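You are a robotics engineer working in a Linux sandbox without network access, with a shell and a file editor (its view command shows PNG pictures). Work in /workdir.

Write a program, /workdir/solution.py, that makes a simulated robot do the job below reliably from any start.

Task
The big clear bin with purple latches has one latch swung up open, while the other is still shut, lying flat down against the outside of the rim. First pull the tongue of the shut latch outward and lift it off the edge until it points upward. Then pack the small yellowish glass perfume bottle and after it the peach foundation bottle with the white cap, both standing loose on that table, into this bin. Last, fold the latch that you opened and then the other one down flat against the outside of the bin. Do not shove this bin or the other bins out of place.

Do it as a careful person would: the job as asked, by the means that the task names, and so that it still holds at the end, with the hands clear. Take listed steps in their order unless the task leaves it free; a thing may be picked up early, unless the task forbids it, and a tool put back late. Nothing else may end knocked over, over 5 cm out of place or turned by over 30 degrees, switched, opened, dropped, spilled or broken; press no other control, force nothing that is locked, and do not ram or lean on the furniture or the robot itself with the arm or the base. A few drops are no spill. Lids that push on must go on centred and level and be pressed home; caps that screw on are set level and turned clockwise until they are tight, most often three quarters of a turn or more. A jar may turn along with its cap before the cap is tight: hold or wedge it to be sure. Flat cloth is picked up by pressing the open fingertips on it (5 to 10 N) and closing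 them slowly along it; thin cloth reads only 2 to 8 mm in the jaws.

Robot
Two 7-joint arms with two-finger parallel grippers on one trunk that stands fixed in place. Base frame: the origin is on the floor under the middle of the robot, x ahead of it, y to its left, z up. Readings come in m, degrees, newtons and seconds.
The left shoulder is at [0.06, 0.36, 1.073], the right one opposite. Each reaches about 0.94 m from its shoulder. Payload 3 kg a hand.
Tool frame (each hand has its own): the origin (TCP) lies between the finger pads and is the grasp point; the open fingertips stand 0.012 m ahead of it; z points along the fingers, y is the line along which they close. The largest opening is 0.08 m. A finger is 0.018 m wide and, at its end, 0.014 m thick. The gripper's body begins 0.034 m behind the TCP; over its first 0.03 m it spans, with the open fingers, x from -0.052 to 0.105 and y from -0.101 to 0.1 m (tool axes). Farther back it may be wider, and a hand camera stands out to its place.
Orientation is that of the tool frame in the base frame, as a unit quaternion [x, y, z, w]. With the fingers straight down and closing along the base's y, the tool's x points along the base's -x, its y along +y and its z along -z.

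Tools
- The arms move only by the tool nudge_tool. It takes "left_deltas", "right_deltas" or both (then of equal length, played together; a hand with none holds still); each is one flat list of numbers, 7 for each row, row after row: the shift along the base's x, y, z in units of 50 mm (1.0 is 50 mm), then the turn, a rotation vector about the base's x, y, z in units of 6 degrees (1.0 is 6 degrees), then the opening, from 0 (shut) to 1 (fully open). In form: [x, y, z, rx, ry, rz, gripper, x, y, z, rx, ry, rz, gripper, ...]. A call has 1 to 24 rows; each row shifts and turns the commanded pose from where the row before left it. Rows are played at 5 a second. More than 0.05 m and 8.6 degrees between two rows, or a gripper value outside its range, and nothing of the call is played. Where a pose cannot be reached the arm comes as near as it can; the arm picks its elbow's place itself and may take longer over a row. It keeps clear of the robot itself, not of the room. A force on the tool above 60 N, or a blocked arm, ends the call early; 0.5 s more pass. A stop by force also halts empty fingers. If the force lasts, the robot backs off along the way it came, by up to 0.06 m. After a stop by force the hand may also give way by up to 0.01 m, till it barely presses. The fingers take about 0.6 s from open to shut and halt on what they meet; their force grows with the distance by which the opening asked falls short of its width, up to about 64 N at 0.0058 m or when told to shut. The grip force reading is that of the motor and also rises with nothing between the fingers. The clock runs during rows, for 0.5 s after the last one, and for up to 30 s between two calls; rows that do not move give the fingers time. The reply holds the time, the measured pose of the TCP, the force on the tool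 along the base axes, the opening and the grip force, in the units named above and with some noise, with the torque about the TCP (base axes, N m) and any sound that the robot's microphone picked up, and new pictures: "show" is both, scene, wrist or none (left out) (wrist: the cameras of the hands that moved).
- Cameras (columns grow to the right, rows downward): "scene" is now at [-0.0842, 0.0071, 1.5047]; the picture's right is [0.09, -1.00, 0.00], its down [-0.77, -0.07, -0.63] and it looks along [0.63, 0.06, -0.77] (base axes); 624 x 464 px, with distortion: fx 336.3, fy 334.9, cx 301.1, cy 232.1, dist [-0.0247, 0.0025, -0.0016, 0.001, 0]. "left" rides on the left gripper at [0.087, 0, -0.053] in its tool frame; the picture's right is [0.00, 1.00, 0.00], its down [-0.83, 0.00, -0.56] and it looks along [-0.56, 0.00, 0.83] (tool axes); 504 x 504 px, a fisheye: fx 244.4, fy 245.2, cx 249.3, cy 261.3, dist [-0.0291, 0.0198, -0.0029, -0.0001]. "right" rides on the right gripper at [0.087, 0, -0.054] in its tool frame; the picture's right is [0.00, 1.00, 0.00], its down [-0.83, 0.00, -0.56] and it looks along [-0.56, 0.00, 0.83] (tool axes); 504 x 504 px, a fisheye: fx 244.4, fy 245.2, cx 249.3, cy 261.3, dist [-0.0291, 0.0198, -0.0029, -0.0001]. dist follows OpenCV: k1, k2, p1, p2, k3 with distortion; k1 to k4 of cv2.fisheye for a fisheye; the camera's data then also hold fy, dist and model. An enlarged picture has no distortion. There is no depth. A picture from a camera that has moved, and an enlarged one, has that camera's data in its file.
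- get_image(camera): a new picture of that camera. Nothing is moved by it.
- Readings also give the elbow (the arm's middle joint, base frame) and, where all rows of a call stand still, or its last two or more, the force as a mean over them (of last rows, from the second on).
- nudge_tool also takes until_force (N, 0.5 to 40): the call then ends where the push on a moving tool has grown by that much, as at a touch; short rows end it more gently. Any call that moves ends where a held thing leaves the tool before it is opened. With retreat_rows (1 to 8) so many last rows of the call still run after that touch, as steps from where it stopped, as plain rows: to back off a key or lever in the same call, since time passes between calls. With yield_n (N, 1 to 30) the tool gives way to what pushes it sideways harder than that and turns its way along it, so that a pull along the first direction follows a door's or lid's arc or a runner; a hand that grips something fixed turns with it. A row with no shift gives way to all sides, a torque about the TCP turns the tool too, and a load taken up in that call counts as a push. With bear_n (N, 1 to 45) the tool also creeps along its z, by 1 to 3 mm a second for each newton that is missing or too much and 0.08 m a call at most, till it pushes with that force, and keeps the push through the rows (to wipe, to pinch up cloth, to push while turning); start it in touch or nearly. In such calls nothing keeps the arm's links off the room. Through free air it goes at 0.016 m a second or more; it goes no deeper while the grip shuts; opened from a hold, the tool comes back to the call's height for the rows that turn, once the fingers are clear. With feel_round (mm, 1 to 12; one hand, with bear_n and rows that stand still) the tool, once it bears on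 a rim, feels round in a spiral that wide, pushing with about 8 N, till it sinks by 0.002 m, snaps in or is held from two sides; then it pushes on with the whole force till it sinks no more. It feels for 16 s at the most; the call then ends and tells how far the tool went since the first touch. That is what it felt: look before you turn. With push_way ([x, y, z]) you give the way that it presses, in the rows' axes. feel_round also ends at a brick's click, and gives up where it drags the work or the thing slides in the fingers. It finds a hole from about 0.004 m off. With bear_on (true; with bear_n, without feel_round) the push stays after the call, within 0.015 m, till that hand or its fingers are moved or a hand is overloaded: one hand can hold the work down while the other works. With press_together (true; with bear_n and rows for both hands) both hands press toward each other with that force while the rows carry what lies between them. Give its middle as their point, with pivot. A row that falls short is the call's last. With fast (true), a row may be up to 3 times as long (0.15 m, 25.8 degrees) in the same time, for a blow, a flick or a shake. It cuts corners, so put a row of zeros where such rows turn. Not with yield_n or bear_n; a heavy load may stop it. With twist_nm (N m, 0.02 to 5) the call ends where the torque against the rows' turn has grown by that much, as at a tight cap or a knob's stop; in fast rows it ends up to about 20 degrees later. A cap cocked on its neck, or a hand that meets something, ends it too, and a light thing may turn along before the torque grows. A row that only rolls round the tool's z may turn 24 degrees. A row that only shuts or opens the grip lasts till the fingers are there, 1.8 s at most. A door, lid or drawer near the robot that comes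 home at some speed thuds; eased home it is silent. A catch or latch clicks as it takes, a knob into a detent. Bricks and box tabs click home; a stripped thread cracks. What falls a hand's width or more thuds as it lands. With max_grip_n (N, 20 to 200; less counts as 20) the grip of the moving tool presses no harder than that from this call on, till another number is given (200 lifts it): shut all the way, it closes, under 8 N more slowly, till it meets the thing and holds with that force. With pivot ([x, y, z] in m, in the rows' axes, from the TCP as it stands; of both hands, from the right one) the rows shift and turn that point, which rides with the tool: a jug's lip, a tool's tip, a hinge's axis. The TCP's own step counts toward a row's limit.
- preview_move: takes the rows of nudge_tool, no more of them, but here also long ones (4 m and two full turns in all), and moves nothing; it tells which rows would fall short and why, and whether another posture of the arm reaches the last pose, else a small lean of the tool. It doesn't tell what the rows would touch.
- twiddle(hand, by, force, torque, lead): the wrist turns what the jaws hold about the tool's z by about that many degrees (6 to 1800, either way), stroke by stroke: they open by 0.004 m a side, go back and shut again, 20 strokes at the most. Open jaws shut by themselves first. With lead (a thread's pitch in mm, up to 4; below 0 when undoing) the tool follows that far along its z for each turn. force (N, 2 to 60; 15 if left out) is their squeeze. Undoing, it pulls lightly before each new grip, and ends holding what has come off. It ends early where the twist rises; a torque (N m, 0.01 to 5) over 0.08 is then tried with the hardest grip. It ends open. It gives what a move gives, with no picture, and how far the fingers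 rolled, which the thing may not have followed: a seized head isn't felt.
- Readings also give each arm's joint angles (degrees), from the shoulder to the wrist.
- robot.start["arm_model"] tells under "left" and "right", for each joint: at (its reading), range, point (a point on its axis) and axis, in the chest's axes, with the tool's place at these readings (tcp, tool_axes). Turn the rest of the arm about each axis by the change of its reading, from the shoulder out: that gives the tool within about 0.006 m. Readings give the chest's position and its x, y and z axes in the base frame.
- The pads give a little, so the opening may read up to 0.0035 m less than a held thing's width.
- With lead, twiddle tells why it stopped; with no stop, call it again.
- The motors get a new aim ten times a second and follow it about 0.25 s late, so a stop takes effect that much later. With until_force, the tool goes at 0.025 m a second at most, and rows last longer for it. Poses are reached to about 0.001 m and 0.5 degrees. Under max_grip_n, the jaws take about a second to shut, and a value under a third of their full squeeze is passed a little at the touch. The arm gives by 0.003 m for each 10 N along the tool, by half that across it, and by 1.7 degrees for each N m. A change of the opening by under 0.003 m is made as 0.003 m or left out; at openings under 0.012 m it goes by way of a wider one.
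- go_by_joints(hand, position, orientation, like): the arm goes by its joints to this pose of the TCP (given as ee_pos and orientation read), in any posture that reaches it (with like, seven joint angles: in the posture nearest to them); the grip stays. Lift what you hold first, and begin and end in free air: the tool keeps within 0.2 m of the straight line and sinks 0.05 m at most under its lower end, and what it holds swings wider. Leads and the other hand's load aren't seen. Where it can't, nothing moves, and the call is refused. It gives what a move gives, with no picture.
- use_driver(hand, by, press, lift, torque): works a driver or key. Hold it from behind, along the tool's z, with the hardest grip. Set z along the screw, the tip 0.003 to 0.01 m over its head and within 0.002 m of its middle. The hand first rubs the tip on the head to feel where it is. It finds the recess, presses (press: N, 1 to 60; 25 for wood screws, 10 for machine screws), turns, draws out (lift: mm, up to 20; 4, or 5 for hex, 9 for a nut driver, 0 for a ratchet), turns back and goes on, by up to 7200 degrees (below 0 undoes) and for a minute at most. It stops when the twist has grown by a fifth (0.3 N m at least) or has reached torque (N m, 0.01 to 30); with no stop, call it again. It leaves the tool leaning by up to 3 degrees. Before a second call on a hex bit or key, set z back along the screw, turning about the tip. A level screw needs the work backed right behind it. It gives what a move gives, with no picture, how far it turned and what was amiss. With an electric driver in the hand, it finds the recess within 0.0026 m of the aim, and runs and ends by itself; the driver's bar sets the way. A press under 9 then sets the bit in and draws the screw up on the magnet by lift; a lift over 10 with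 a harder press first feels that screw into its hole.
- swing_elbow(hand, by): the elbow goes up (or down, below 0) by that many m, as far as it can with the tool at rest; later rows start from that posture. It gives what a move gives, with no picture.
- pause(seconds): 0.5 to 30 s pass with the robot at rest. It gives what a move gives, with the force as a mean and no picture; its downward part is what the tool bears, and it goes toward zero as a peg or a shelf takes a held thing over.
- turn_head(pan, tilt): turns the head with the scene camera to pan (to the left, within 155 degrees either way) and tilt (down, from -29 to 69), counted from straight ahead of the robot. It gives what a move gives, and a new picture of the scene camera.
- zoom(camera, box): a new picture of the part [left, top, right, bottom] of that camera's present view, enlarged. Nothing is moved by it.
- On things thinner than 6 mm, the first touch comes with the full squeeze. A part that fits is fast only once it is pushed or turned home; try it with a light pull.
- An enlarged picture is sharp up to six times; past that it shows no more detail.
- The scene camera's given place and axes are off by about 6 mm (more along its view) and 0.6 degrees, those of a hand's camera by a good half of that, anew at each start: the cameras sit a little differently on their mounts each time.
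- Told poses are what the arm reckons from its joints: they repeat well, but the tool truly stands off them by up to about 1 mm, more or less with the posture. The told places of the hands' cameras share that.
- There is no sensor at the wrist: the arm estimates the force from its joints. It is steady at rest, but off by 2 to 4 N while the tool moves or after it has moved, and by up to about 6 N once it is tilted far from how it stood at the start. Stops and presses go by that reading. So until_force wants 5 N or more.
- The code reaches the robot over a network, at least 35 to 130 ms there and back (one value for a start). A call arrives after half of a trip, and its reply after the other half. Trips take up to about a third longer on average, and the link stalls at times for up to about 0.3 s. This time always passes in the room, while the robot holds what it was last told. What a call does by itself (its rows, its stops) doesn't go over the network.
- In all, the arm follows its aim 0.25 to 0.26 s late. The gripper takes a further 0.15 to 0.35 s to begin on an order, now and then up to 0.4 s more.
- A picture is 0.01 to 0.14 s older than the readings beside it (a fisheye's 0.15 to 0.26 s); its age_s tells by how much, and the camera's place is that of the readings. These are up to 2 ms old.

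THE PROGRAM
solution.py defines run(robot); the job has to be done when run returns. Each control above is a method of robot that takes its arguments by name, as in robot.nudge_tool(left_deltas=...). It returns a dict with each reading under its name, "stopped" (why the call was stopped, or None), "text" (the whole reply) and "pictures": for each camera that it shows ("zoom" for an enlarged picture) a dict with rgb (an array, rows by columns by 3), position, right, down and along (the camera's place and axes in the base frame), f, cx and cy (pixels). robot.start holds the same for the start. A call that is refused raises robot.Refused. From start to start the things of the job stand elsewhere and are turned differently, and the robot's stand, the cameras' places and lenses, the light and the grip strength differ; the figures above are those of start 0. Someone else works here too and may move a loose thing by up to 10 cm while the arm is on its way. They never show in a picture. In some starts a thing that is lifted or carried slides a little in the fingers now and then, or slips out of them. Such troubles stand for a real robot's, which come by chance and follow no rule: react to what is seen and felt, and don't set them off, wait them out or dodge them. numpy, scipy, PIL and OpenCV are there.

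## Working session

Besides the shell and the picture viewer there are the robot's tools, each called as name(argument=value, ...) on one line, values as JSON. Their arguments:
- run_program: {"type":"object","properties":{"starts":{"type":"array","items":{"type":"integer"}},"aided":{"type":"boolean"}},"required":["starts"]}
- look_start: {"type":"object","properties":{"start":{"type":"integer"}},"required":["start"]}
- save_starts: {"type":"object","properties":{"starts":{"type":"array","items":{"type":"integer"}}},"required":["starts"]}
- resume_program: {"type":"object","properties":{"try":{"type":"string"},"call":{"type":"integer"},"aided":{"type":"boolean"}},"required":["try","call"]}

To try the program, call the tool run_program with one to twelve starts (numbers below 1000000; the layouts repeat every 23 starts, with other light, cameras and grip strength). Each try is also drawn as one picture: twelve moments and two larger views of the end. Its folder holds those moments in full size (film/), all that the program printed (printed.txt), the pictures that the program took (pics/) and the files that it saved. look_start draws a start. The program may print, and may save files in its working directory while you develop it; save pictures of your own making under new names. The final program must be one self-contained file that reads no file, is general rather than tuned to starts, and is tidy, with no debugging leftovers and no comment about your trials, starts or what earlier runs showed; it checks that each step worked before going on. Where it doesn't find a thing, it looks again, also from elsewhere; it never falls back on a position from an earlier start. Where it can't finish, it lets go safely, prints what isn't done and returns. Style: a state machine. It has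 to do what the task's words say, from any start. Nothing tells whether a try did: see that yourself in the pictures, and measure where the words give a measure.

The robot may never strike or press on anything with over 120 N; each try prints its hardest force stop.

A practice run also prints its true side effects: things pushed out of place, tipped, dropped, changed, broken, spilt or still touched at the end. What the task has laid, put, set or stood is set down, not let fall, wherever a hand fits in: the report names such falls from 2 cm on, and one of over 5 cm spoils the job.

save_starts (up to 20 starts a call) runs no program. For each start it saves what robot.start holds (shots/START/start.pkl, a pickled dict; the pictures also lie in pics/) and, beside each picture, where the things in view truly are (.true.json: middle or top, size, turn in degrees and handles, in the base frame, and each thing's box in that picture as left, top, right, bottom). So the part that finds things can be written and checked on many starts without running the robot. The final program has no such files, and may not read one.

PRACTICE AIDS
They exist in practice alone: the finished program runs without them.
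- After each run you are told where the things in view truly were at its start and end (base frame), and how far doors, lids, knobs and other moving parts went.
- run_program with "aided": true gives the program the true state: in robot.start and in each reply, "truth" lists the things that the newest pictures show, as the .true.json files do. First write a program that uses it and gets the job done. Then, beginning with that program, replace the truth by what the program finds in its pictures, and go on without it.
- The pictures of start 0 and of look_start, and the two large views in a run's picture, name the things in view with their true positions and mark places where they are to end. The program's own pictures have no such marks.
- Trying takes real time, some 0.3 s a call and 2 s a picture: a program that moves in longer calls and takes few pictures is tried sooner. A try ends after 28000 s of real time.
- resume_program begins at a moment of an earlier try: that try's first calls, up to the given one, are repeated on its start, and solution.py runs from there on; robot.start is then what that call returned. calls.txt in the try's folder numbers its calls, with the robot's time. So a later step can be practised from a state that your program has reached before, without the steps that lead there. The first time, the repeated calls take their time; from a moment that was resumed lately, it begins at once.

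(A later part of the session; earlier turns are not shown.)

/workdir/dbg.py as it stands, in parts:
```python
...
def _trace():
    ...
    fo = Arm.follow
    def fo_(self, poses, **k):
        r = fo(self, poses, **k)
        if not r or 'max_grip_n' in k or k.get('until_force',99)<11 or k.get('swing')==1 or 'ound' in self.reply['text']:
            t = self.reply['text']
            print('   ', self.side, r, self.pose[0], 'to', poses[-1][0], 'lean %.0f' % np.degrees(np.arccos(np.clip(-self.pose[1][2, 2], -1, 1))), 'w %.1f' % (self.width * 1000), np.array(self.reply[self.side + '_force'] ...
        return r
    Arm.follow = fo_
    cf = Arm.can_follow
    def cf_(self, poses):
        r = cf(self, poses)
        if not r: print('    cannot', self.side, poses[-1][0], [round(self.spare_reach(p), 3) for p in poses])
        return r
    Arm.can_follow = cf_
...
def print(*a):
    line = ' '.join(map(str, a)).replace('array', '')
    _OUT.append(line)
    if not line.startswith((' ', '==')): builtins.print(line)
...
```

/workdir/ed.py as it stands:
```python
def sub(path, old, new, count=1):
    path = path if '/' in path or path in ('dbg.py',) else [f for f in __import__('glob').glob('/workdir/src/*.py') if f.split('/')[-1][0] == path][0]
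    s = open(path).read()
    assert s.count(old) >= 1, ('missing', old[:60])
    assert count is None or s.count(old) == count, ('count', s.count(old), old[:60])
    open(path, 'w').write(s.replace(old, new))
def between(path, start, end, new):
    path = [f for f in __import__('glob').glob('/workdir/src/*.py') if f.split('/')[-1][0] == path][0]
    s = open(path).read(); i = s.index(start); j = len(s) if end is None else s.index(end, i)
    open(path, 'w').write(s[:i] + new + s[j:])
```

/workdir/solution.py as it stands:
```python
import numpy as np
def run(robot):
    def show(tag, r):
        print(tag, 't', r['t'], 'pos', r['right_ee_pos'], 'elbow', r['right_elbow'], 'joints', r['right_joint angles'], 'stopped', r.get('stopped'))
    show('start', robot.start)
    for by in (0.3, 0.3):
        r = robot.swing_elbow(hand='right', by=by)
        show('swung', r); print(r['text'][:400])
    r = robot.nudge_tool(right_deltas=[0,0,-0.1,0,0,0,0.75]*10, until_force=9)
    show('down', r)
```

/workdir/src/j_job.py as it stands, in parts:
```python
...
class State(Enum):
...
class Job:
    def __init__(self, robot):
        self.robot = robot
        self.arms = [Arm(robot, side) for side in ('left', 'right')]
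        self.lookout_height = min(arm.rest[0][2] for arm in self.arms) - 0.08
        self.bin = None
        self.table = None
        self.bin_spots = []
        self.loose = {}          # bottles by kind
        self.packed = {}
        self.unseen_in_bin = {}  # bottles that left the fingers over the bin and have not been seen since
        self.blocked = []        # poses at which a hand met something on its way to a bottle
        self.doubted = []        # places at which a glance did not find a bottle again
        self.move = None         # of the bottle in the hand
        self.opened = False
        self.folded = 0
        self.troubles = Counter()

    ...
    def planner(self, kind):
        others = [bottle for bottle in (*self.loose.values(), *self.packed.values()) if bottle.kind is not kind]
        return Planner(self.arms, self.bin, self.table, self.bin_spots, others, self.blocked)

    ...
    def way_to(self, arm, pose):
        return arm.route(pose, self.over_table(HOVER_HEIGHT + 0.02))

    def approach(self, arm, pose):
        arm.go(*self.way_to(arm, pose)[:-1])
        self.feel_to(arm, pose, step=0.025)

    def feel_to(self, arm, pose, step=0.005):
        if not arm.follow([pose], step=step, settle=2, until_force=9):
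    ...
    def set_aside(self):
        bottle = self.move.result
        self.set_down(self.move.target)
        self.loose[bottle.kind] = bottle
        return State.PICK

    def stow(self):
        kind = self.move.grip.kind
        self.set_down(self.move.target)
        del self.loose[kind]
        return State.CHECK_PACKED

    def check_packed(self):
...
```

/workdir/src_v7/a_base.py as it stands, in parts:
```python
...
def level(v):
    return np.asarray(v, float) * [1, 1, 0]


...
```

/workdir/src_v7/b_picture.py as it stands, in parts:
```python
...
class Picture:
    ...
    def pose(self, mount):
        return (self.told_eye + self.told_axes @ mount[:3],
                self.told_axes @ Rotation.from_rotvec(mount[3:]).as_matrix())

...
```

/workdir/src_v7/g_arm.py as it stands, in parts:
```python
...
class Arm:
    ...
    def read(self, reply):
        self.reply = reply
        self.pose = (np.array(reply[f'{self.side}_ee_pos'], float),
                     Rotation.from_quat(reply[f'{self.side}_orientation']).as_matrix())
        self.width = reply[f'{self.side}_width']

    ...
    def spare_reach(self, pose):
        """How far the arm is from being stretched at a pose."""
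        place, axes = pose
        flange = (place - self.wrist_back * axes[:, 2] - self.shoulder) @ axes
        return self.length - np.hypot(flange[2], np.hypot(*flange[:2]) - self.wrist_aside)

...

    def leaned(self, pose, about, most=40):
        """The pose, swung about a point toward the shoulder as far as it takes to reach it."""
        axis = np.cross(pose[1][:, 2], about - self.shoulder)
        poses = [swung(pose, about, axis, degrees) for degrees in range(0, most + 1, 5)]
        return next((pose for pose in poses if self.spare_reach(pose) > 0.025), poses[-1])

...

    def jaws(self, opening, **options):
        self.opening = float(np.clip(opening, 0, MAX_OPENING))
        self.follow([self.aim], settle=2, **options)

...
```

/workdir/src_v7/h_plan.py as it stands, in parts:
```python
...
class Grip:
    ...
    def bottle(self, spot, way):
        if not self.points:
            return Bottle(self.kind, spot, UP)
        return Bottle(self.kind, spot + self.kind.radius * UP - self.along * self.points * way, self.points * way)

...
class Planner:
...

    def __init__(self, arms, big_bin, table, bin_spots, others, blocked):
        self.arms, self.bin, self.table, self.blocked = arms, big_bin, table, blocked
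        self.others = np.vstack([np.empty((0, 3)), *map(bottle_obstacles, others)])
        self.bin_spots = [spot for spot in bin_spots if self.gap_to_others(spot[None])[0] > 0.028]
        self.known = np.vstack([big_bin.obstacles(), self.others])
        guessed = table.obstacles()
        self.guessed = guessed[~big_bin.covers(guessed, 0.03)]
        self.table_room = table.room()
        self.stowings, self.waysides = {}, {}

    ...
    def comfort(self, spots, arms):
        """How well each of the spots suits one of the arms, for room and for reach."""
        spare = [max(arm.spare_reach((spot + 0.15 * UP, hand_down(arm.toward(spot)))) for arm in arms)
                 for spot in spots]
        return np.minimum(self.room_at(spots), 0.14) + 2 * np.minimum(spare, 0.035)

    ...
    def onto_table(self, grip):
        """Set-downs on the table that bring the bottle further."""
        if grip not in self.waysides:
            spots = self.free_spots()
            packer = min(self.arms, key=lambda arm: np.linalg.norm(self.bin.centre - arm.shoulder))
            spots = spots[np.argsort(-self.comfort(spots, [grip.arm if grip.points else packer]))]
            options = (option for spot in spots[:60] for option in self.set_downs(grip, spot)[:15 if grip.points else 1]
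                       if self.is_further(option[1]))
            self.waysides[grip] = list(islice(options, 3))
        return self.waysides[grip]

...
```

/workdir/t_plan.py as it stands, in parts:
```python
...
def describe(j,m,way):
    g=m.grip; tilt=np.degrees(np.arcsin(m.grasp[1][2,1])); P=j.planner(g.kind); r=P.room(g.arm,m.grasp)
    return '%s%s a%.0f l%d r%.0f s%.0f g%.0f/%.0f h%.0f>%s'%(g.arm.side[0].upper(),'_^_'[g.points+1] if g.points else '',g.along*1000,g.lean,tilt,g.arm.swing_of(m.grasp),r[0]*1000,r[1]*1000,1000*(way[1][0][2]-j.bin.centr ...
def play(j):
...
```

resume_program(try="052_start500068", call=452)

```text
start 500068: the program ran to its end; ended at 571 s after 3 calls; force stops 0; side effects: none; picture: runs/053_start500068/film.png
truly, at the start (base frame, m): purple bin latch middle [0.502, -0.427, 0.917], turned to 0.0 degrees (shut 0.0, open 180.0); slim perfume bottle middle [0.391, -0.733, 0.794], turned -149.0 degrees; brow kit bin middle [0.645, -0.305, 0.839], turned -50.0 degrees; peach foundation bottle middle [0.252, -0.697, 0.808], turned -75.0 degrees; purple bin latch middle [0.789, -0.184, 0.934], turned to 180.0 degrees (shut 0.0, open 180.0)
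truly, at the end (base frame, m): purple bin latch middle [0.503, -0.426, 0.934], turned to 180.0 degrees (shut 0.0, open 180.0); slim perfume bottle middle [0.705, -0.29, 0.846], turned -83.0 degrees; brow kit bin middle [0.646, -0.304, 0.839], turned -50.0 degrees; peach foundation bottle middle [0.407, -0.683, 0.766], turned -163.0 degrees; purple bin latch middle [0.79, -0.183, 0.934], turned to 180.0 degrees (shut 0.0, open 180.0); brick lipstick middle [0.264, -0.834, 0.823], turned 30.0 degrees; white brow kit middle [0.609, -0.719, 0.815], turned 53.0 degrees; brick lipstick middle [0.279, -0.857, 0.839], turned -27.0 degrees; brick lipstick middle [0.28, -0.824, 0.79], turned -52.0 degrees; brick lipstick middle [0.309, -0.867, 0.817], turned -26.0 degrees; cream brow kit middle [0.609, -0.711, 0.797], turned -139.0 degrees; cream brow kit middle [0.489, -0.887, 0.848], turned -48.0 degrees; brick lipstick middle [0.305, -0.829, 0.76], turned -136.0 degrees; brick lipstick middle [0.301, -0.848, 0.775], turned 148.0 degrees; white brow kit middle [0.641, -0.746, 0.836], turned 23.0 degrees; white brow kit middle [0.619, -0.78, 0.809], turned 35.0 degrees
truly, parts that move: purple bin latch turns from 0 (shut) to 180 (open) degrees: 0 at the start, 0 to 0.6 on the way, 0.6 at the end; purple bin latch turns from 0 (shut) to 180 (open) degrees: 180 at the start, 180 to 180 on the way, 180 at the end; purple bin latch turns from 0 (shut) to 180 (open) degrees: 25.9 at the start, 25.9 to 117.2 on the way, 117.2 at the end; purple bin latch turns from 0 (shut) to 180 (open) degrees: 180 at the start, 180 to 180 on the way, 180 at the end; purple bin latch turns from 0 (shut) to 180 (open) degrees: 180 at the start, 180 to 180 on the way, 180 at the end
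start t 564.4 pos [0.3933, -0.6454, 1.0093] elbow [0.184, -0.1301, 1.269] joints [79.9, 53.6, -97.1, 158.8, 78.8, 14.3, -191.9] stopped None
swung t 567.5 pos [0.3934, -0.6457, 1.0092] elbow [0.1151, -0.2389, 1.3719] joints [92.2, 31.9, -133.8, 163.3, -49.6, 0.9, -96.8] stopped None
t: 567.5
left_ee_pos: [0.3003, 0.6197, 1.2234]
left_orientation: [0.0, 1.0, 0.0, -0.002]
left_force: [0.1, 0.1, -1.2]
left_ft_torque: [0.24, -0.05, 0.11]
left_width: 0.08
left_grip_force: 0.1
left_joint angles: [-0.3, -45.6, -31.3, 129.6, -21.8, 91.6, -23.9]
left_elbow: [-0.1172, 0.4019, 1.3439]
right_ee_pos: [0.3934, -0.6457, 1.0092]
right_orientation: [0.748, -0.543, 0.309, 0.223]
right_force: [
swung t 568.7 pos [0.3935, -0.6458, 1.0093] elbow [0.083, -0.279, 1.3889] joints [105.2, 25.4, -148.5, 159.7, -72.0, 8.6, -80.3] stopped None
t: 568.7
left_ee_pos: [0.3002, 0.6197, 1.2235]
left_orientation: [0.0, 1.0, 0.0, -0.002]
left_force: [0.2, 0.4, -0.3]
left_ft_torque: [0.2, -0.05, 0.17]
left_width: 0.08
left_grip_force: 0.0
left_joint angles: [-0.3, -45.6, -31.3, 129.6, -21.8, 91.6, -23.9]
left_elbow: [-0.1172, 0.4019, 1.3439]
right_ee_pos: [0.3935, -0.6458, 1.0093]
right_orientation: [0.748, -0.543, 0.309, 0.223]
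right_force: [0
down t 571.2 pos [0.394, -0.6461, 0.9592] elbow [0.1201, -0.314, 1.3911] joints [90.1, 18.3, -132.9, 154.9, -99.0, 9.0, -51.7] stopped None
```

```bash
cd /workdir && python3 - <<'E'
from ed import *
sub('g', '''    def leaned(self, pose, about, most=40):''', '''    def is_cramped(self, pose):
        """Whether the hand leans so far, so near the shoulder, that the forearm may sink to the side."""
        return self.spare_reach(pose) > 0.33 and pose[1][2, 2] > -0.8

    def leaned(self, pose, about, most=40):''')
sub('g', '''    def jaws(self, opening, **options):''', '''    def raise_elbow(self):
        self.read(self.robot.swing_elbow(hand=self.side, by=0.3))

    def jaws(self, opening, **options):''')
sub('j', '''        arm.go(*self.way_to(arm, pose)[:-1])
''', '''        arm.go(*self.way_to(arm, pose)[:-1])
        if arm.is_cramped(pose):
            arm.raise_elbow()
''')
sub('h', '''bin_spots, others, blocked):
        self.arms, self.bin, self.table, self.blocked = arms, big_bin, table, blocked
''', '''bin_spots, others, blocked, tried_spots):
        self.arms, self.bin, self.table, self.blocked = arms, big_bin, table, blocked
        self.tried_spots = np.reshape(tried_spots, (-1, 3))
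''')
sub('h', '''        """Set-downs on the table that bring the bottle further."""''', '''        """Set-downs on the table that bring the bottle further, on untried spots for choice."""''')
sub('h', '''            spots = spots[np.argsort(-self.comfort(spots, [grip.arm if grip.points else packer]))]
''', '''            tries = (cdist(level(spots), level(self.tried_spots)) < 0.05).sum(1)
            spots = spots[np.argsort(0.02 * tries - self.comfort(spots, [grip.arm if grip.points else packer]))]
''')
sub('j', '''others, self.blocked)''', '''others, self.blocked, self.tried_spots)''')
sub('j', '''        self.move = None         # of the bottle in the hand
''', '''        self.tried_spots = []    # at which a bottle has been set aside
        self.move = None         # of the bottle in the hand
''')
sub('j', '''        self.loose[bottle.kind] = bottle
        return State.PICK
''', '''        self.loose[bottle.kind] = bottle
        self.tried_spots.append(bottle.middle)
        return State.PICK
''')
E
grep -n "Planner(" *.py | grep -v solution | head; cat drop.py; cat src/*.py dbg.py > solution.py; export OMP_NUM_THREADS=1; python3 t_plan.py | cut -c1-150; timeout 500 python3 t_mc.py lie 0.22 92
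```

```text
# ---- development: let the bottles fall on the way, and push them to the bin's wall
MOST_STATES = 200
def _harness():
    ns = Job.next_step
    def next_step(self):
        self.opened = True
        return State.FIND_CARTONS if self.to_pack() else State.DONE
    Job.next_step = next_step
    stow = Job.stow
    drops = Counter(); pushed = Counter()
    def stow_(self):
        g = self.move.grip; arm = g.arm
        rng = np.random.default_rng(int(arm.reply['t'] * 1e3))
        if drops[g.kind] < 1:
            drops[g.kind] += 1
            way = [arm.aim, *self.planner(g.kind).carry(g, arm.aim, self.move.target)]
            poses = [p for e in zip(way, way[1:]) for p in poses_between(*e, 2 + int(np.linalg.norm(e[0][0] - e[1][0]) / 0.02))]
            poses = [p for p in poses if self.bin.gap(p[0]) > 0.01]
            self.carry(poses[:rng.integers(len(poses) // 3, len(poses)) + 1])
            print('    DROP at', arm.pose[0]); arm.jaws(0.07); arm.jaws(0); self.check_held()
        return stow(self)
    Job.stow = stow_
    pick = Job.pick
    def pick_(self):
        k = self.to_pack()[0]; b = self.loose[k]; L = self.bin.latch(0)
        while not b.standing and pushed[k] < 2 and PUSH(k):
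            pushed[k] += 1
            b = self.look_closely(k); out = (b.middle - L.hinge) @ L.out; foot = level(b.middle) + self.over_table(0.025) * UP
            ax = hand_down(-L.out, 28); a = (foot + (0.04 + 0.05 * abs(b.axis @ L.out)) * L.out, ax); z = (foot - (out - 0.024) * L.out, ax)
            arm = self.best_arm(z)
            if arm.can_follow([*self.way_to(arm, a), z]) and self.planner(k).is_roomy(arm, a):
                arm.opening = 0.035; self.approach(arm, a); arm.follow([z], step=0.005, until_force=6); arm.follow([shifted(arm.aim, 0.04 * L.out + 0.04 * UP)]); print('    PUSHED')
            else: pushed[k] = 2
        return pick(self)
    Job.pick = pick_
PUSH = lambda k: True
_harness()
0 1.3s R a65 l12 r0 s0 g30/30 h320>bin0 | R a100 l0 r0 s0 g17/30 h340>bin1
1 1.7s L a65 l24 r0 s105 g16/30 h300>bin0 | L a100 l24 r0 s0 g30/30 h320>bin1
2 1.6s R a65 l0 r12 s-45 g30/1 h300>bin0 | R a100 l0 r0 s0 g30/24 h340>bin1
3 2.0s L a65 l12 r-0 s30 g30/20 h320>bin0 | R a100 l0 r0 s0 g30/30 h149>173 | L a100 l0 r0 s0 g30/19 h340>bin1
4 1.8s L a65 l12 r-0 s0 g30/30 h320>bin0 | R a100 l0 r0 s-45 g30/24 h149>151 | L a100 l0 r0 s0 g30/30 h340>bin1
5 2.2s R a65 l12 r0 s-75 g17/13 h120>150 | L a65 l0 r0 s15 g28/30 h320>bin0 | R a100 l12 r0 s0 g30/30 h149>150 | L a100 l0 r0 s0 g30/30 h340>bin1
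6 1.6s L a65 l12 r-0 s0 g30/30 h320>bin0 | L a100 l0 r0 s0 g30/30 h340>bin1
7 1.9s L a65 l0 r0 s0 g30/30 h320>bin0 | L a100 l24 r-0 s0 g30/30 h340>bin1
8 2.2s R a65 l0 r0 s0 g30/30 h120>119 | L a65 l0 r0 s0 g20/30 h320>bin0 | L a100 l12 r-0 s0 g24/30 h340>bin1
9 2.2s R a65 l40 r0 s-60 g15/18 h240>114 | L a65 l0 r0 s75 g14/30 h320>bin0 | L a100 l0 r0 s0 g30/30 h340>bin1
10 1.6s L a65 l24 r0 s0 g14/30 h320>bin0 | R a100 l0 r0 s0 g30/30 h150>154 | L a100 l0 r0 s0 g30/30 h340>bin1
11 1.9s R a65 l0 r0 s-30 g30/15 h120>177 | L a65 l0 r0 s0 g30/30 h320>bin0 | L a100 l24 r-0 s30 g30/30 h340>bin1
12 2.7s R a65 l0 r0 s0 g30/30 h120>96 | L a65 l0 r0 s105 g14/30 h320>bin0 | R a100 l12 r-0 s-30 g30/14 h150>96 | L a100 l0 r0 s90 g27/30 h340>bin1
13 1.5s L a65 l0 r0 s105 g14/30 h320>bin0 | L a100 l0 r0 s0 g30/30 h340>bin1
14 2.8s R a65 l40 r0 s0 g30/13 h240>132 | L a65 l0 r0 s30 g23/30 h320>bin0 | R a100 l0 r0 s0 g30/30 h150>152 | L a100 l0 r0 s0 g30/30 h340>bin1
15 2.6s R a65 l0 r0 s0 g30/30 h120>110 | L a65 l0 r0 s90 g13/30 h320>bin0 | R a100 l0 r0 s-45 g30/13 h150>110 | L a100 l0 r0 s90 g18/30 h340>bin1
16 1.9s R a65 l0 r0 s-15 g21/30 h120>152 | L a65 l0 r0 s15 g22/30 h320>bin0 | L a100 l0 r0 s0 g30/30 h340>bin1
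17 4.5s L_ a25 l20 r0 s68 g18/30 h100>228 | R a65 l45 r-0 s192 g30/30 h107>153 | L a65 l0 r0 s0 g16/30 h320>bin0 | R a100 l0 r0 s0 g30/20 h150>153 | L
18 2.2s R a85 l0 r0 s0 g30/-11 h260>152 | L a65 l0 r0 s15 g28/30 h320>bin0 | L a100 l24 r0 s0 g30/30 h340>bin1
19 2.4s R a65 l0 r0 s0 g30/30 h120>125 | L a65 l0 r0 s0 g15/30 h320>bin0 | R a100 l12 r0 s0 g30/16 h150>142 | L a100 l0 r0 s0 g30/30 h340>bin1
20 2.6s R a65 l24 r0 s-90 g22/6 h240>73 | L a65 l0 r0 s120 g14/30 h320>bin0 | R a100 l0 r0 s0 g30/30 h150>73 | L a100 l0 r0 s120 g19/30 h340>bin1
21 2.2s R a65 l0 r0 s-60 g24/11 h120>146 | L a65 l0 r0 s15 g20/30 h300>bin0 | L a100 l24 r0 s0 g30/30 h340>bin1
22 1.8s L a65 l12 r-0 s0 g16/30 h320>bin0 | R a100 l0 r0 s0 g30/18 h150>151 | L a100 l0 r0 s0 g30/30 h340>bin1
89 92 Counter({3: 44, 2: 22, 4: 20, 1: 3, 5: 2, 6: 1}) rakes 27 max time 9
1 L1 perf out 113 ahead 182 ang 48 xy [ 0.91 -0.03] 0s FAIL
28 L5 foun out 187 ahead 159 ang -89 xy [ 0.9  -0.05] 0s FAIL
58 L12 perf out 68 ahead 157 ang 91 xy [ 0.91 -0.08] 0s FAIL
```

```bash
cd /workdir && python3 - <<'E'
from ed import *
sub('j', '''        del self.loose[kind]
''', '''        del self.loose[kind]
        self.tried_spots = []
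''')
sub('j', '# at which a bottle has been set aside', '# at which the bottle to pack next has been set aside')
sub('dbg.py', '''    cf = Arm.can_follow
''', '''    re = Arm.raise_elbow
    def re_(self):
        before = self.reply[self.side + '_elbow']; re(self); print('    elbow', before, self.reply[self.side + '_elbow'], self.reply[self.side + '_joint angles'], self.reply['stopped'])
    Arm.raise_elbow = re_
    cf = Arm.can_follow
''')
E
cat src/*.py dbg.py > solution.py
```

```text
(no output)
```

run_program(starts=[500068], aided=true)

```text
start 500068: the program ran to its end; ended at 369 s after 294 calls; force stops 0; side effects: none; picture: runs/054_start500068/film.png
truly, at the start (base frame, m): purple bin latch middle [0.502, -0.427, 0.917], turned to 0.0 degrees (shut 0.0, open 180.0); slim perfume bottle middle [0.391, -0.733, 0.794], turned -149.0 degrees; brow kit bin middle [0.645, -0.305, 0.839], turned -50.0 degrees; peach foundation bottle middle [0.252, -0.697, 0.808], turned -75.0 degrees; purple bin latch middle [0.789, -0.184, 0.934], turned to 180.0 degrees (shut 0.0, open 180.0)
truly, at the end (base frame, m): purple bin latch middle [0.503, -0.425, 0.917], turned to 0.0 degrees (shut 0.0, open 180.0); slim perfume bottle middle [0.707, -0.29, 0.846], turned -81.0 degrees; brow kit bin middle [0.647, -0.304, 0.839], turned -50.0 degrees; peach foundation bottle middle [0.67, -0.232, 0.86], turned -17.0 degrees; purple bin latch middle [0.79, -0.183, 0.917], turned to 0.0 degrees (shut 0.0, open 180.0)
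truly, parts that move: purple bin latch turns from 0 (shut) to 180 (open) degrees: 0 at the start, 0 to 0.5 on the way, 0.5 at the end; purple bin latch turns from 0 (shut) to 180 (open) degrees: 180 at the start, -0 to 180 on the way, -0 at the end; purple bin latch turns from 0 (shut) to 180 (open) degrees: 23.8 at the start, 23.8 to 118.2 on the way, 118.2 at the end; purple bin latch turns from 0 (shut) to 180 (open) degrees: 180 at the start, 0 to 180 on the way, 0 at the end; purple bin latch turns from 0 (shut) to 180 (open) degrees: 180 at the start, -0 to 180 on the way, 0 at the end; purple bin latch turns from 0 (shut) to 180 (open) degrees: 180 at the start, 19.4 to 180 on the way, 19.4 at the end; purple bin latch turns from 0 (shut) to 180 (open) degrees: 10.5 at the start, 10.5 to 10.5 on the way, 10.5 at the end; purple bin latch turns from 0 (shut) to 180 (open) degrees: 180 at the start, 180 to 180 on the way, 180 at the end
Done.
```

```bash
cd /workdir && export OMP_NUM_THREADS=1 && sed -i "s/return '%s%s a%.0f/return ('C!' if g.arm.is_cramped(lifted(m.grasp,APPROACH)) else '')+('T!' if g.arm.is_cramped(m.target) else '')+'%s%s a%.0f/" t_plan.py && timeout 550 python3 t_mc.py lie 0.22 92 >/dev/null; grep -c 'C!' /tmp/mc.txt; grep -c 'T!' /tmp/mc.txt; grep 'C!\|T!' /tmp/mc.txt | awk '{print $2}' | sort | uniq -c | tr '\n' ' '; python3 t_plan.py | grep 'C!\|T!' | cut -c1-200
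```

```text
4
4
      4 L2 
```

```bash
cd /workdir && cat src/*.py dbg.py drop.py > solution.py && echo "PUSH = lambda k: False" >> solution.py
```

```text
(no output)
```

run_program(starts=[500068,2302,4602], aided=true)

```text
start 500068: the program ran to its end; ended at 898 s after 750 calls; force stops 0; side effects: peach foundation bottle was let fall 2 cm into its place; picture: runs/055_start500068/film.png
truly, at the start (base frame, m): purple bin latch middle [0.502, -0.427, 0.917], turned to 0.0 degrees (shut 0.0, open 180.0); slim perfume bottle middle [0.391, -0.733, 0.794], turned -149.0 degrees; brow kit bin middle [0.645, -0.305, 0.839], turned -50.0 degrees; peach foundation bottle middle [0.252, -0.697, 0.808], turned -75.0 degrees; purple bin latch middle [0.789, -0.184, 0.934], turned to 180.0 degrees (shut 0.0, open 180.0)
truly, at the end (base frame, m): purple bin latch middle [0.503, -0.427, 0.917], turned to 0.0 degrees (shut 0.0, open 180.0); slim perfume bottle middle [0.709, -0.294, 0.846], turned -125.0 degrees; brow kit bin middle [0.646, -0.305, 0.839], turned -50.0 degrees; peach foundation bottle middle [0.442, -0.607, 0.766], turned -141.0 degrees; purple bin latch middle [0.789, -0.184, 0.934], turned to 180.0 degrees (shut 0.0, open 180.0); navy brow kit middle [0.594, -0.391, 0.831], turned 58.0 degrees; mascara bag middle [0.616, -0.401, 0.807], turned 41.0 degrees; white brow kit middle [0.618, -0.727, 0.815], turned 51.0 degrees; mascara bag middle [0.548, -0.319, 0.807], turned 37.0 degrees; cream brow kit middle [0.62, -0.72, 0.799], turned -140.0 degrees; white brow kit middle [0.65, -0.754, 0.837], turned 24.0 degrees; mascara bag middle [0.618, -0.401, 0.771], turned 41.0 degrees; brick lipstick middle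 [0.264, -0.833, 0.823], turned 39.0 degrees; brick lipstick middle [0.279, -0.857, 0.839], turned -27.0 degrees; mascara bag middle [0.548, -0.317, 0.771], turned 40.0 degrees; brick lipstick middle [0.279, -0.825, 0.79], turned -53.0 degrees
truly, parts that move: purple bin latch turns from 0 (shut) to 180 (open) degrees: 0 at the start, 0 to 0 on the way, 0 at the end; purple bin latch turns from 0 (shut) to 180 (open) degrees: 180 at the start, 180 to 180 on the way, 180 at the end; purple bin latch turns from 0 (shut) to 180 (open) degrees: 0 at the start, 0 to 0 on the way, 0 at the end
STOW: the perfume bottle is not in the fingers
STOW: the foundation bottle is not in the fingers
STOW: the foundation bottle is not in the fingers
SET_ASIDE: the foundation bottle is not in the fingers
STOW: the foundation bottle is not in the fingers
PICK: the right hand did not get through: stopped in row 7 (right hand): the arm was blocked (forearm on something outside); the commanded pose is now the measured one
PICK: the foundation bottle seems to have moved
SET_ASIDE: the foundation bottle is not in the fingers
SURVEY_TABLE: the right hand gets no view of [ 0.69 -0.26  0.83]
SURVEY_TABLE: the right hand gets no view of [ 0.69 -0.26  0.83]
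SURVEY_TABLE: the right hand gets no view of [ 0.69 -0.26  0.83]
withdrawing: the right hand did not get through: out of reach
Not done: pack the foundation bottle; fold the latch that was shut; fold the other latch.

start 2302: the program ran to its end; ended at 385 s after 374 calls; force stops 0; side effects: perfume bottle was dropped, not set down; slim perfume bottle was let fall 22 cm into its place; picture: runs/055_start2302/film.png
truly, at the start (base frame, m): purple bin latch middle [0.502, -0.427, 0.917], turned to 0.0 degrees (shut 0.0, open 180.0); slim perfume bottle middle [0.391, -0.733, 0.794], turned -149.0 degrees; brow kit bin middle [0.645, -0.305, 0.839], turned -50.0 degrees; peach foundation bottle middle [0.252, -0.697, 0.808], turned -75.0 degrees; purple bin latch middle [0.789, -0.184, 0.934], turned to 180.0 degrees (shut 0.0, open 180.0); navy brow kit middle [0.593, -0.391, 0.831], turned 58.0 degrees
truly, at the end (base frame, m): purple bin latch middle [0.502, -0.427, 0.917], turned to 0.0 degrees (shut 0.0, open 180.0); slim perfume bottle middle [0.556, -0.553, 0.794], turned 3.0 degrees; brow kit bin middle [0.645, -0.305, 0.839], turned -50.0 degrees; peach foundation bottle middle [0.252, -0.697, 0.808], turned -75.0 degrees; purple bin latch middle [0.789, -0.184, 0.934], turned to 180.0 degrees (shut 0.0, open 180.0)
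truly, parts that move: purple bin latch turns from 0 (shut) to 180 (open) degrees: 0 at the start, 0 to 0 on the way, 0 at the end; purple bin latch turns from 0 (shut) to 180 (open) degrees: 180 at the start, 180 to 180 on the way, 180 at the end
STOW: the perfume bottle is not in the fingers
SURVEY_TABLE: the perfume bottle is nowhere in view
SURVEY_TABLE: the perfume bottle is nowhere in view
SURVEY_TABLE: the perfume bottle is nowhere in view
Not done: pack the perfume bottle; pack the foundation bottle; fold the latch that was shut; fold the other latch.

start 4602: the program ran to its end; ended at 801 s after 583 calls; force stops 0; side effects: none; picture: runs/055_start4602/film.png
truly, at the start (base frame, m): purple bin latch middle [0.502, -0.427, 0.917], turned to 0.0 degrees (shut 0.0, open 180.0); slim perfume bottle middle [0.391, -0.733, 0.794], turned -149.0 degrees; brow kit bin middle [0.645, -0.305, 0.839], turned -50.0 degrees; peach foundation bottle middle [0.252, -0.697, 0.808], turned -75.0 degrees; purple bin latch middle [0.789, -0.184, 0.934], turned to 180.0 degrees (shut 0.0, open 180.0); navy brow kit middle [0.593, -0.391, 0.831], turned 58.0 degrees; mascara bag middle [0.547, -0.319, 0.807], turned 37.0 degrees; mascara bag middle [0.615, -0.401, 0.807], turned 41.0 degrees
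truly, at the end (base frame, m): purple bin latch middle [0.503, -0.427, 0.917], turned to 0.0 degrees (shut 0.0, open 180.0); slim perfume bottle middle [0.704, -0.291, 0.846], turned -82.0 degrees; brow kit bin middle [0.646, -0.306, 0.839], turned -50.0 degrees; peach foundation bottle middle [0.668, -0.234, 0.86], turned -48.0 degrees; purple bin latch middle [0.79, -0.184, 0.934], turned to 180.0 degrees (shut 0.0, open 180.0)
truly, parts that move: purple bin latch turns from 0 (shut) to 180 (open) degrees: 0 at the start, 0 to 0 on the way, 0 at the end; purple bin latch turns from 0 (shut) to 180 (open) degrees: 180 at the start, 180 to 180 on the way, 180 at the end; purple bin latch turns from 0 (shut) to 180 (open) degrees: 0 at the start, 0 to 0 on the way, 0 at the end; purple bin latch turns from 0 (shut) to 180 (open) degrees: 180 at the start, 180 to 180 on the way, 180 at the end
STOW: the perfume bottle is not in the fingers
STOW: the foundation bottle is not in the fingers
STOW: the foundation bottle is not in the fingers
PICK: the right hand did not get through: stopped in row 7 (right hand): the arm was blocked (forearm on something outside); the commanded pose is now the measured one
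PICK: the foundation bottle seems to have moved
SET_ASIDE: the foundation bottle is not in the fingers
SET_ASIDE: the foundation bottle is not in the fingers
Done.
```

```bash
cd /workdir && for s in 500068 4602; do echo "--- $s"; grep -n -B6 -A3 "forearm" runs/055_start$s/trace.txt | cut -c1-190; grep -n "elbow" runs/055_start$s/trace.txt | cut -c1-190; done; echo; tail -32 runs/055_start500068/trace.txt | cut -c1-170; echo; sed -n '/DROP/,$p' runs/055_start2302/trace.txt | cut -c1-150 | head -30
```

```text
--- 500068
138-== set_aside t=695
139-    right False [ 0.426 -0.558  0.771] to [ 0.426 -0.558  0.749] lean 20 w 33.3 [ 0.4  0.2 -2.6] tq 0.16 g 31 stopped in row 19 (right hand): touch; the commanded pose now lies on the ro
140-    right False [ 0.426 -0.558  0.77 ] to [ 0.426 -0.558  0.749] lean 20 w 33.3 [ 0.2 -0.3 -0.8] tq 0.16 g 31 stopped in row 2 (right hand): touch; the commanded pose now lies on the row
141-== pick t=719
142-   find foun 3 (0, ([ 0.427, -0.562,  0.767])) 0.66 [([-1.,  0.,  1.])]
143-    elbow [0.0381, -0.1351, 1.3091] [0.04, -0.136, 1.31] [115.0, 47.4, -111.8, 172.6, 51.8, 5.4, -168.9] None
144:    right False [ 0.403 -0.525  0.876] to [ 0.405 -0.528  0.819] lean 46 w 60.3 [ 1.4 -0.8 -0.7] tq 0.33 g 0 stopped in row 7 (right hand): the arm was blocked (forearm on something outs
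145:PICK: the right hand did not get through: stopped in row 7 (right hand): the arm was blocked (forearm on something outside); the commanded pose is now the measured one
146-== survey_table t=749
147-    cannot right [ 0.136 -0.438  1.153] [np.float64(0.446)]
148-   find foun 2 (0, ([ 0.427, -0.564,  0.767])) 0.64 [([-1., -2.,  1.])]
88:    elbow [-0.01, -0.321, 1.39] [-0.0101, -0.322, 1.3898] [-30.1, -28.8, -1.4, 164.7, -82.0, 21.9, -76.1] None
107:    elbow [-0.0088, -0.3398, 1.392] [-0.0088, -0.3398, 1.392] [-23.9, -27.2, -6.7, 163.4, -87.4, 19.3, -76.6] None
143:    elbow [0.0381, -0.1351, 1.3091] [0.04, -0.136, 1.31] [115.0, 47.4, -111.8, 172.6, 51.8, 5.4, -168.9] None
169:    elbow [0.1069, -0.1771, 1.3401] [0.08, -0.2329, 1.373] [105.4, 32.7, -139.9, 165.3, -59.8, -3.8, -94.4] None
--- 4602
84-== set_aside t=450
85-    right False [ 0.425 -0.579  0.769] to [ 0.425 -0.578  0.748] lean 0 w 32.9 [ 0.5 -0.7  2.5] tq 0.23 g 29 stopped in row 19 (right hand): touch; the commanded pose now lies on the row'
86-    right False [ 0.425 -0.578  0.769] to [ 0.425 -0.578  0.748] lean 0 w 32.9 [-0.3 -0.6  2.4] tq 0.19 g 30 stopped in row 2 (right hand): touch; the commanded pose now lies on the row's
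87-== pick t=466
88-   find foun 3 (0, ([ 0.425, -0.58 ,  0.766])) 0.84 [([-1., -1.,  0.])]
89-    elbow [0.0611, -0.139, 1.313] [0.0529, -0.156, 1.3278] [-66.8, -43.6, 63.2, 173.5, 35.8, 1.8, -157.6] None
90:    right False [ 0.406 -0.545  0.871] to [ 0.405 -0.545  0.818] lean 46 w 59.1 [ 0.4 -0.2  2.2] tq 0.34 g 0 stopped in row 7 (right hand): the arm was blocked (forearm on something outsi
91:PICK: the right hand did not get through: stopped in row 7 (right hand): the arm was blocked (forearm on something outside); the commanded pose is now the measured one
92-== survey_table t=497
93-   find foun 3 (0, ([ 0.426, -0.579,  0.766])) 0.81 [([-0., -0.,  0.])]
94-== pick t=512
89:    elbow [0.0611, -0.139, 1.313] [0.0529, -0.156, 1.3278] [-66.8, -43.6, 63.2, 173.5, 35.8, 1.8, -157.6] None
96:    elbow [-0.019, -0.3551, 1.39] [0.0222, -0.3222, 1.3951] [-40.3, -24.1, 2.8, 155.6, -139.9, -4.5, -40.9] None
104:    elbow [0.0571, -0.3988, 1.3972] [0.0581, -0.399, 1.397] [-13.1, -11.8, -27.7, 146.0, -123.0, 0.0, -64.8] None
116:    elbow [0.0509, -0.3889, 1.3981] [0.0523, -0.389, 1.398] [-17.4, -13.5, -21.3, 149.5, -110.0, 6.0, -71.4] None
128:    elbow [0.044, -0.3779, 1.399] [0.044, -0.3779, 1.399] [-19.0, -15.8, -15.3, 152.5, -99.6, 13.3, -73.6] None

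    cannot right [ 0.705 -0.145  1.153] [np.float64(0.465), np.float64(0.245), np.float64(0.093), np.float64(0.093)]
    cannot right [ 0.77  -0.243  1.153] [np.float64(0.465), np.float64(0.05), np.float64(0.05)]
    cannot right [ 0.626 -0.229  1.036] [np.float64(0.465), np.float64(0.304), np.float64(0.205), np.float64(0.21)]
    cannot right [ 0.62  -0.269  1.036] [np.float64(0.465), np.float64(0.305), np.float64(0.221), np.float64(0.226)]
    cannot right [ 0.638 -0.305  1.036] [np.float64(0.465), np.float64(0.205), np.float64(0.21)]
SURVEY_TABLE: the right hand gets no view of [ 0.69 -0.26  0.83]
== survey_table t=894
    cannot right [ 0.239 -0.38   1.153] [np.float64(0.465), np.float64(0.409), np.float64(0.425), np.float64(0.425)]
    cannot right [ 0.136 -0.438  1.153] [np.float64(0.465), np.float64(0.429), np.float64(0.446), np.float64(0.446)]
    cannot right [ 0.075 -0.54   1.153] [np.float64(0.465), np.float64(0.425), np.float64(0.425)]
    cannot right [ 0.138 -0.251  1.153] [np.float64(0.465), np.float64(0.447), np.float64(0.429), np.float64(0.429)]
    cannot right [ 0.1   -0.363  1.153] [np.float64(0.465), np.float64(0.447), np.float64(0.436), np.float64(0.436)]
    cannot right [ 0.124 -0.479  1.153] [np.float64(0.465), np.float64(0.429), np.float64(0.429)]
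    cannot right [ 0.163 -0.454  1.153] [np.float64(0.465), np.float64(0.42), np.float64(0.43), np.float64(0.43)]
    cannot right [ 0.053 -0.409  1.153] [np.float64(0.465), np.float64(0.451), np.float64(0.438), np.float64(0.438)]
    cannot right [-0.064 -0.424  1.153] [np.float64(0.465), np.float64(0.429), np.float64(0.429)]
    cannot right [ 0.086 -0.745  1.153] [np.float64(0.465), np.float64(0.369), np.float64(0.326), np.float64(0.326)]
    cannot right [-0.018 -0.689  1.153] [np.float64(0.465), np.float64(0.403), np.float64(0.367), np.float64(0.367)]
    cannot right [-0.136 -0.693  1.153] [np.float64(0.465), np.float64(0.326), np.float64(0.326)]
    cannot right [ 0.225 -0.099  1.153] [np.float64(0.465), np.float64(0.424), np.float64(0.374), np.float64(0.374)]
    cannot right [ 0.268 -0.21   1.153] [np.float64(0.465), np.float64(0.413), np.float64(0.412), np.float64(0.412)]
    cannot right [ 0.36  -0.284  1.153] [np.float64(0.465), np.float64(0.374), np.float64(0.374)]
    cannot right [ 0.697 -0.026  1.153] [np.float64(0.465), np.float64(0.244), np.float64(0.05), np.float64(0.05)]
    cannot right [ 0.705 -0.145  1.153] [np.float64(0.465), np.float64(0.245), np.float64(0.093), np.float64(0.093)]
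    cannot right [ 0.77  -0.243  1.153] [np.float64(0.465), np.float64(0.05), np.float64(0.05)]
    cannot right [ 0.626 -0.229  1.036] [np.float64(0.465), np.float64(0.304), np.float64(0.205), np.float64(0.21)]
    cannot right [ 0.62  -0.269  1.036] [np.float64(0.465), np.float64(0.305), np.float64(0.221), np.float64(0.226)]
    cannot right [ 0.638 -0.305  1.036] [np.float64(0.465), np.float64(0.205), np.float64(0.21)]
SURVEY_TABLE: the right hand gets no view of [ 0.69 -0.26  0.83]
    right False [ 0.406 -0.552  1.059] to [ 0.3   -0.62   1.223] lean 38 w 80.0 [ 2.2  0.  -0.4] tq 0.50 g 0 None 
withdrawing: the right hand did not get through: out of reach
Not done: pack the foundation bottle; fold the latch that was shut; fold the other latch.

    DROP at [ 0.501 -0.579  1.052]
STOW: the perfume bottle is not in the fingers
== find_bin t=132
   latch 3 [ 0.501 -0.429  0.929] 0.0 [(([-1.5, -2.1,  2.5]), 0.0)]
   latch 3 [ 0.788 -0.185  0.929] 180.3 [(([-1.1, -0.7,  3.5]), 180.0)]
== find_cartons t=152
   cartons [([ 0.705, -0.297,  0.804]), ([ 0.666, -0.235,  0.804]), ([ 0.724, -0.261,  0.804]), ([ 0.687, -0.201,  0.804])]
== survey_table t=158
   find perf 3 (0, ([ 0.557, -0.568,  0.77 ])) 0.26 [([  1., -15., -24.])]
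   find foun 3 (1, ([ 0.245, -0.7  ,  0.811])) 0.71 [([-7., -3.,  3.])]
    cannot right [ 0.138 -0.251  1.155] [np.float64(0.424), np.float64(0.429), np.float64(0.428), np.float64(0.428)]
    cannot right [ 0.099 -0.363  1.155] [np.float64(0.424), np.float64(0.434), np.float64(0.434)]
    cannot right [ 0.053 -0.412  1.155] [np.float64(0.438)]
    cannot right [-0.064 -0.427  1.155] [np.float64(0.428)]
   find perf 3 (1, ([ 0.51 , -0.95 ,  0.797])) 0.01 [([ -46., -397.,    3.])]
    cannot right [ 0.223 -0.101  1.155] [np.float64(0.322), np.float64(0.375), np.float64(0.375)]
    cannot right [ 0.265 -0.211  1.155] [np.float64(0.322), np.float64(0.412), np.float64(0.412)]
   find perf 3 (1, ([ 0.846, -0.668,  0.797])) 0.00 [([ 290., -115.,    3.])]
   find perf 3 (1, ([ 0.69 , -0.323,  0.849])) 0.03 [([134., 230.,  55.])]
   find perf 3 (0, ([ 0.721, -0.333,  0.775])) 0.09 [([165., 220., -19.])]
   find perf 3 (0, ([ 0.685, -0.342,  0.805])) 0.10 [([129., 211.,  11.])]
   find perf 3 (1, ([ 0.678, -0.319,  0.872])) 0.02 [([122., 234.,  78.])]
   find perf 3 (1, ([ 0.702, -0.319,  0.849])) 0.10 [([146., 234.,  55.])]
   find perf 3 (1, ([ 0.709, -0.331,  0.802])) 0.12 [([153., 222.,   8.])]
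   find perf 3 (1, ([ 0.659, -0.271,  0.832])) 0.10 [([103., 282.,  38.])]
   find perf 3 (1, ([ 0.7  , -0.307,  0.872])) 0.09 [([144., 246.,  78.])]
SURVEY_TABLE: the perfume bottle is nowhere in view
== survey_table t=230
   find perf 3 (1, ([ 0.556, -0.562,  0.797])) 0.19 [([ 0., -9.,  3.])]
   find foun 3 (1, ([ 0.246, -0.7  ,  0.811])) 0.72 [([-6., -3.,  3.])]
```

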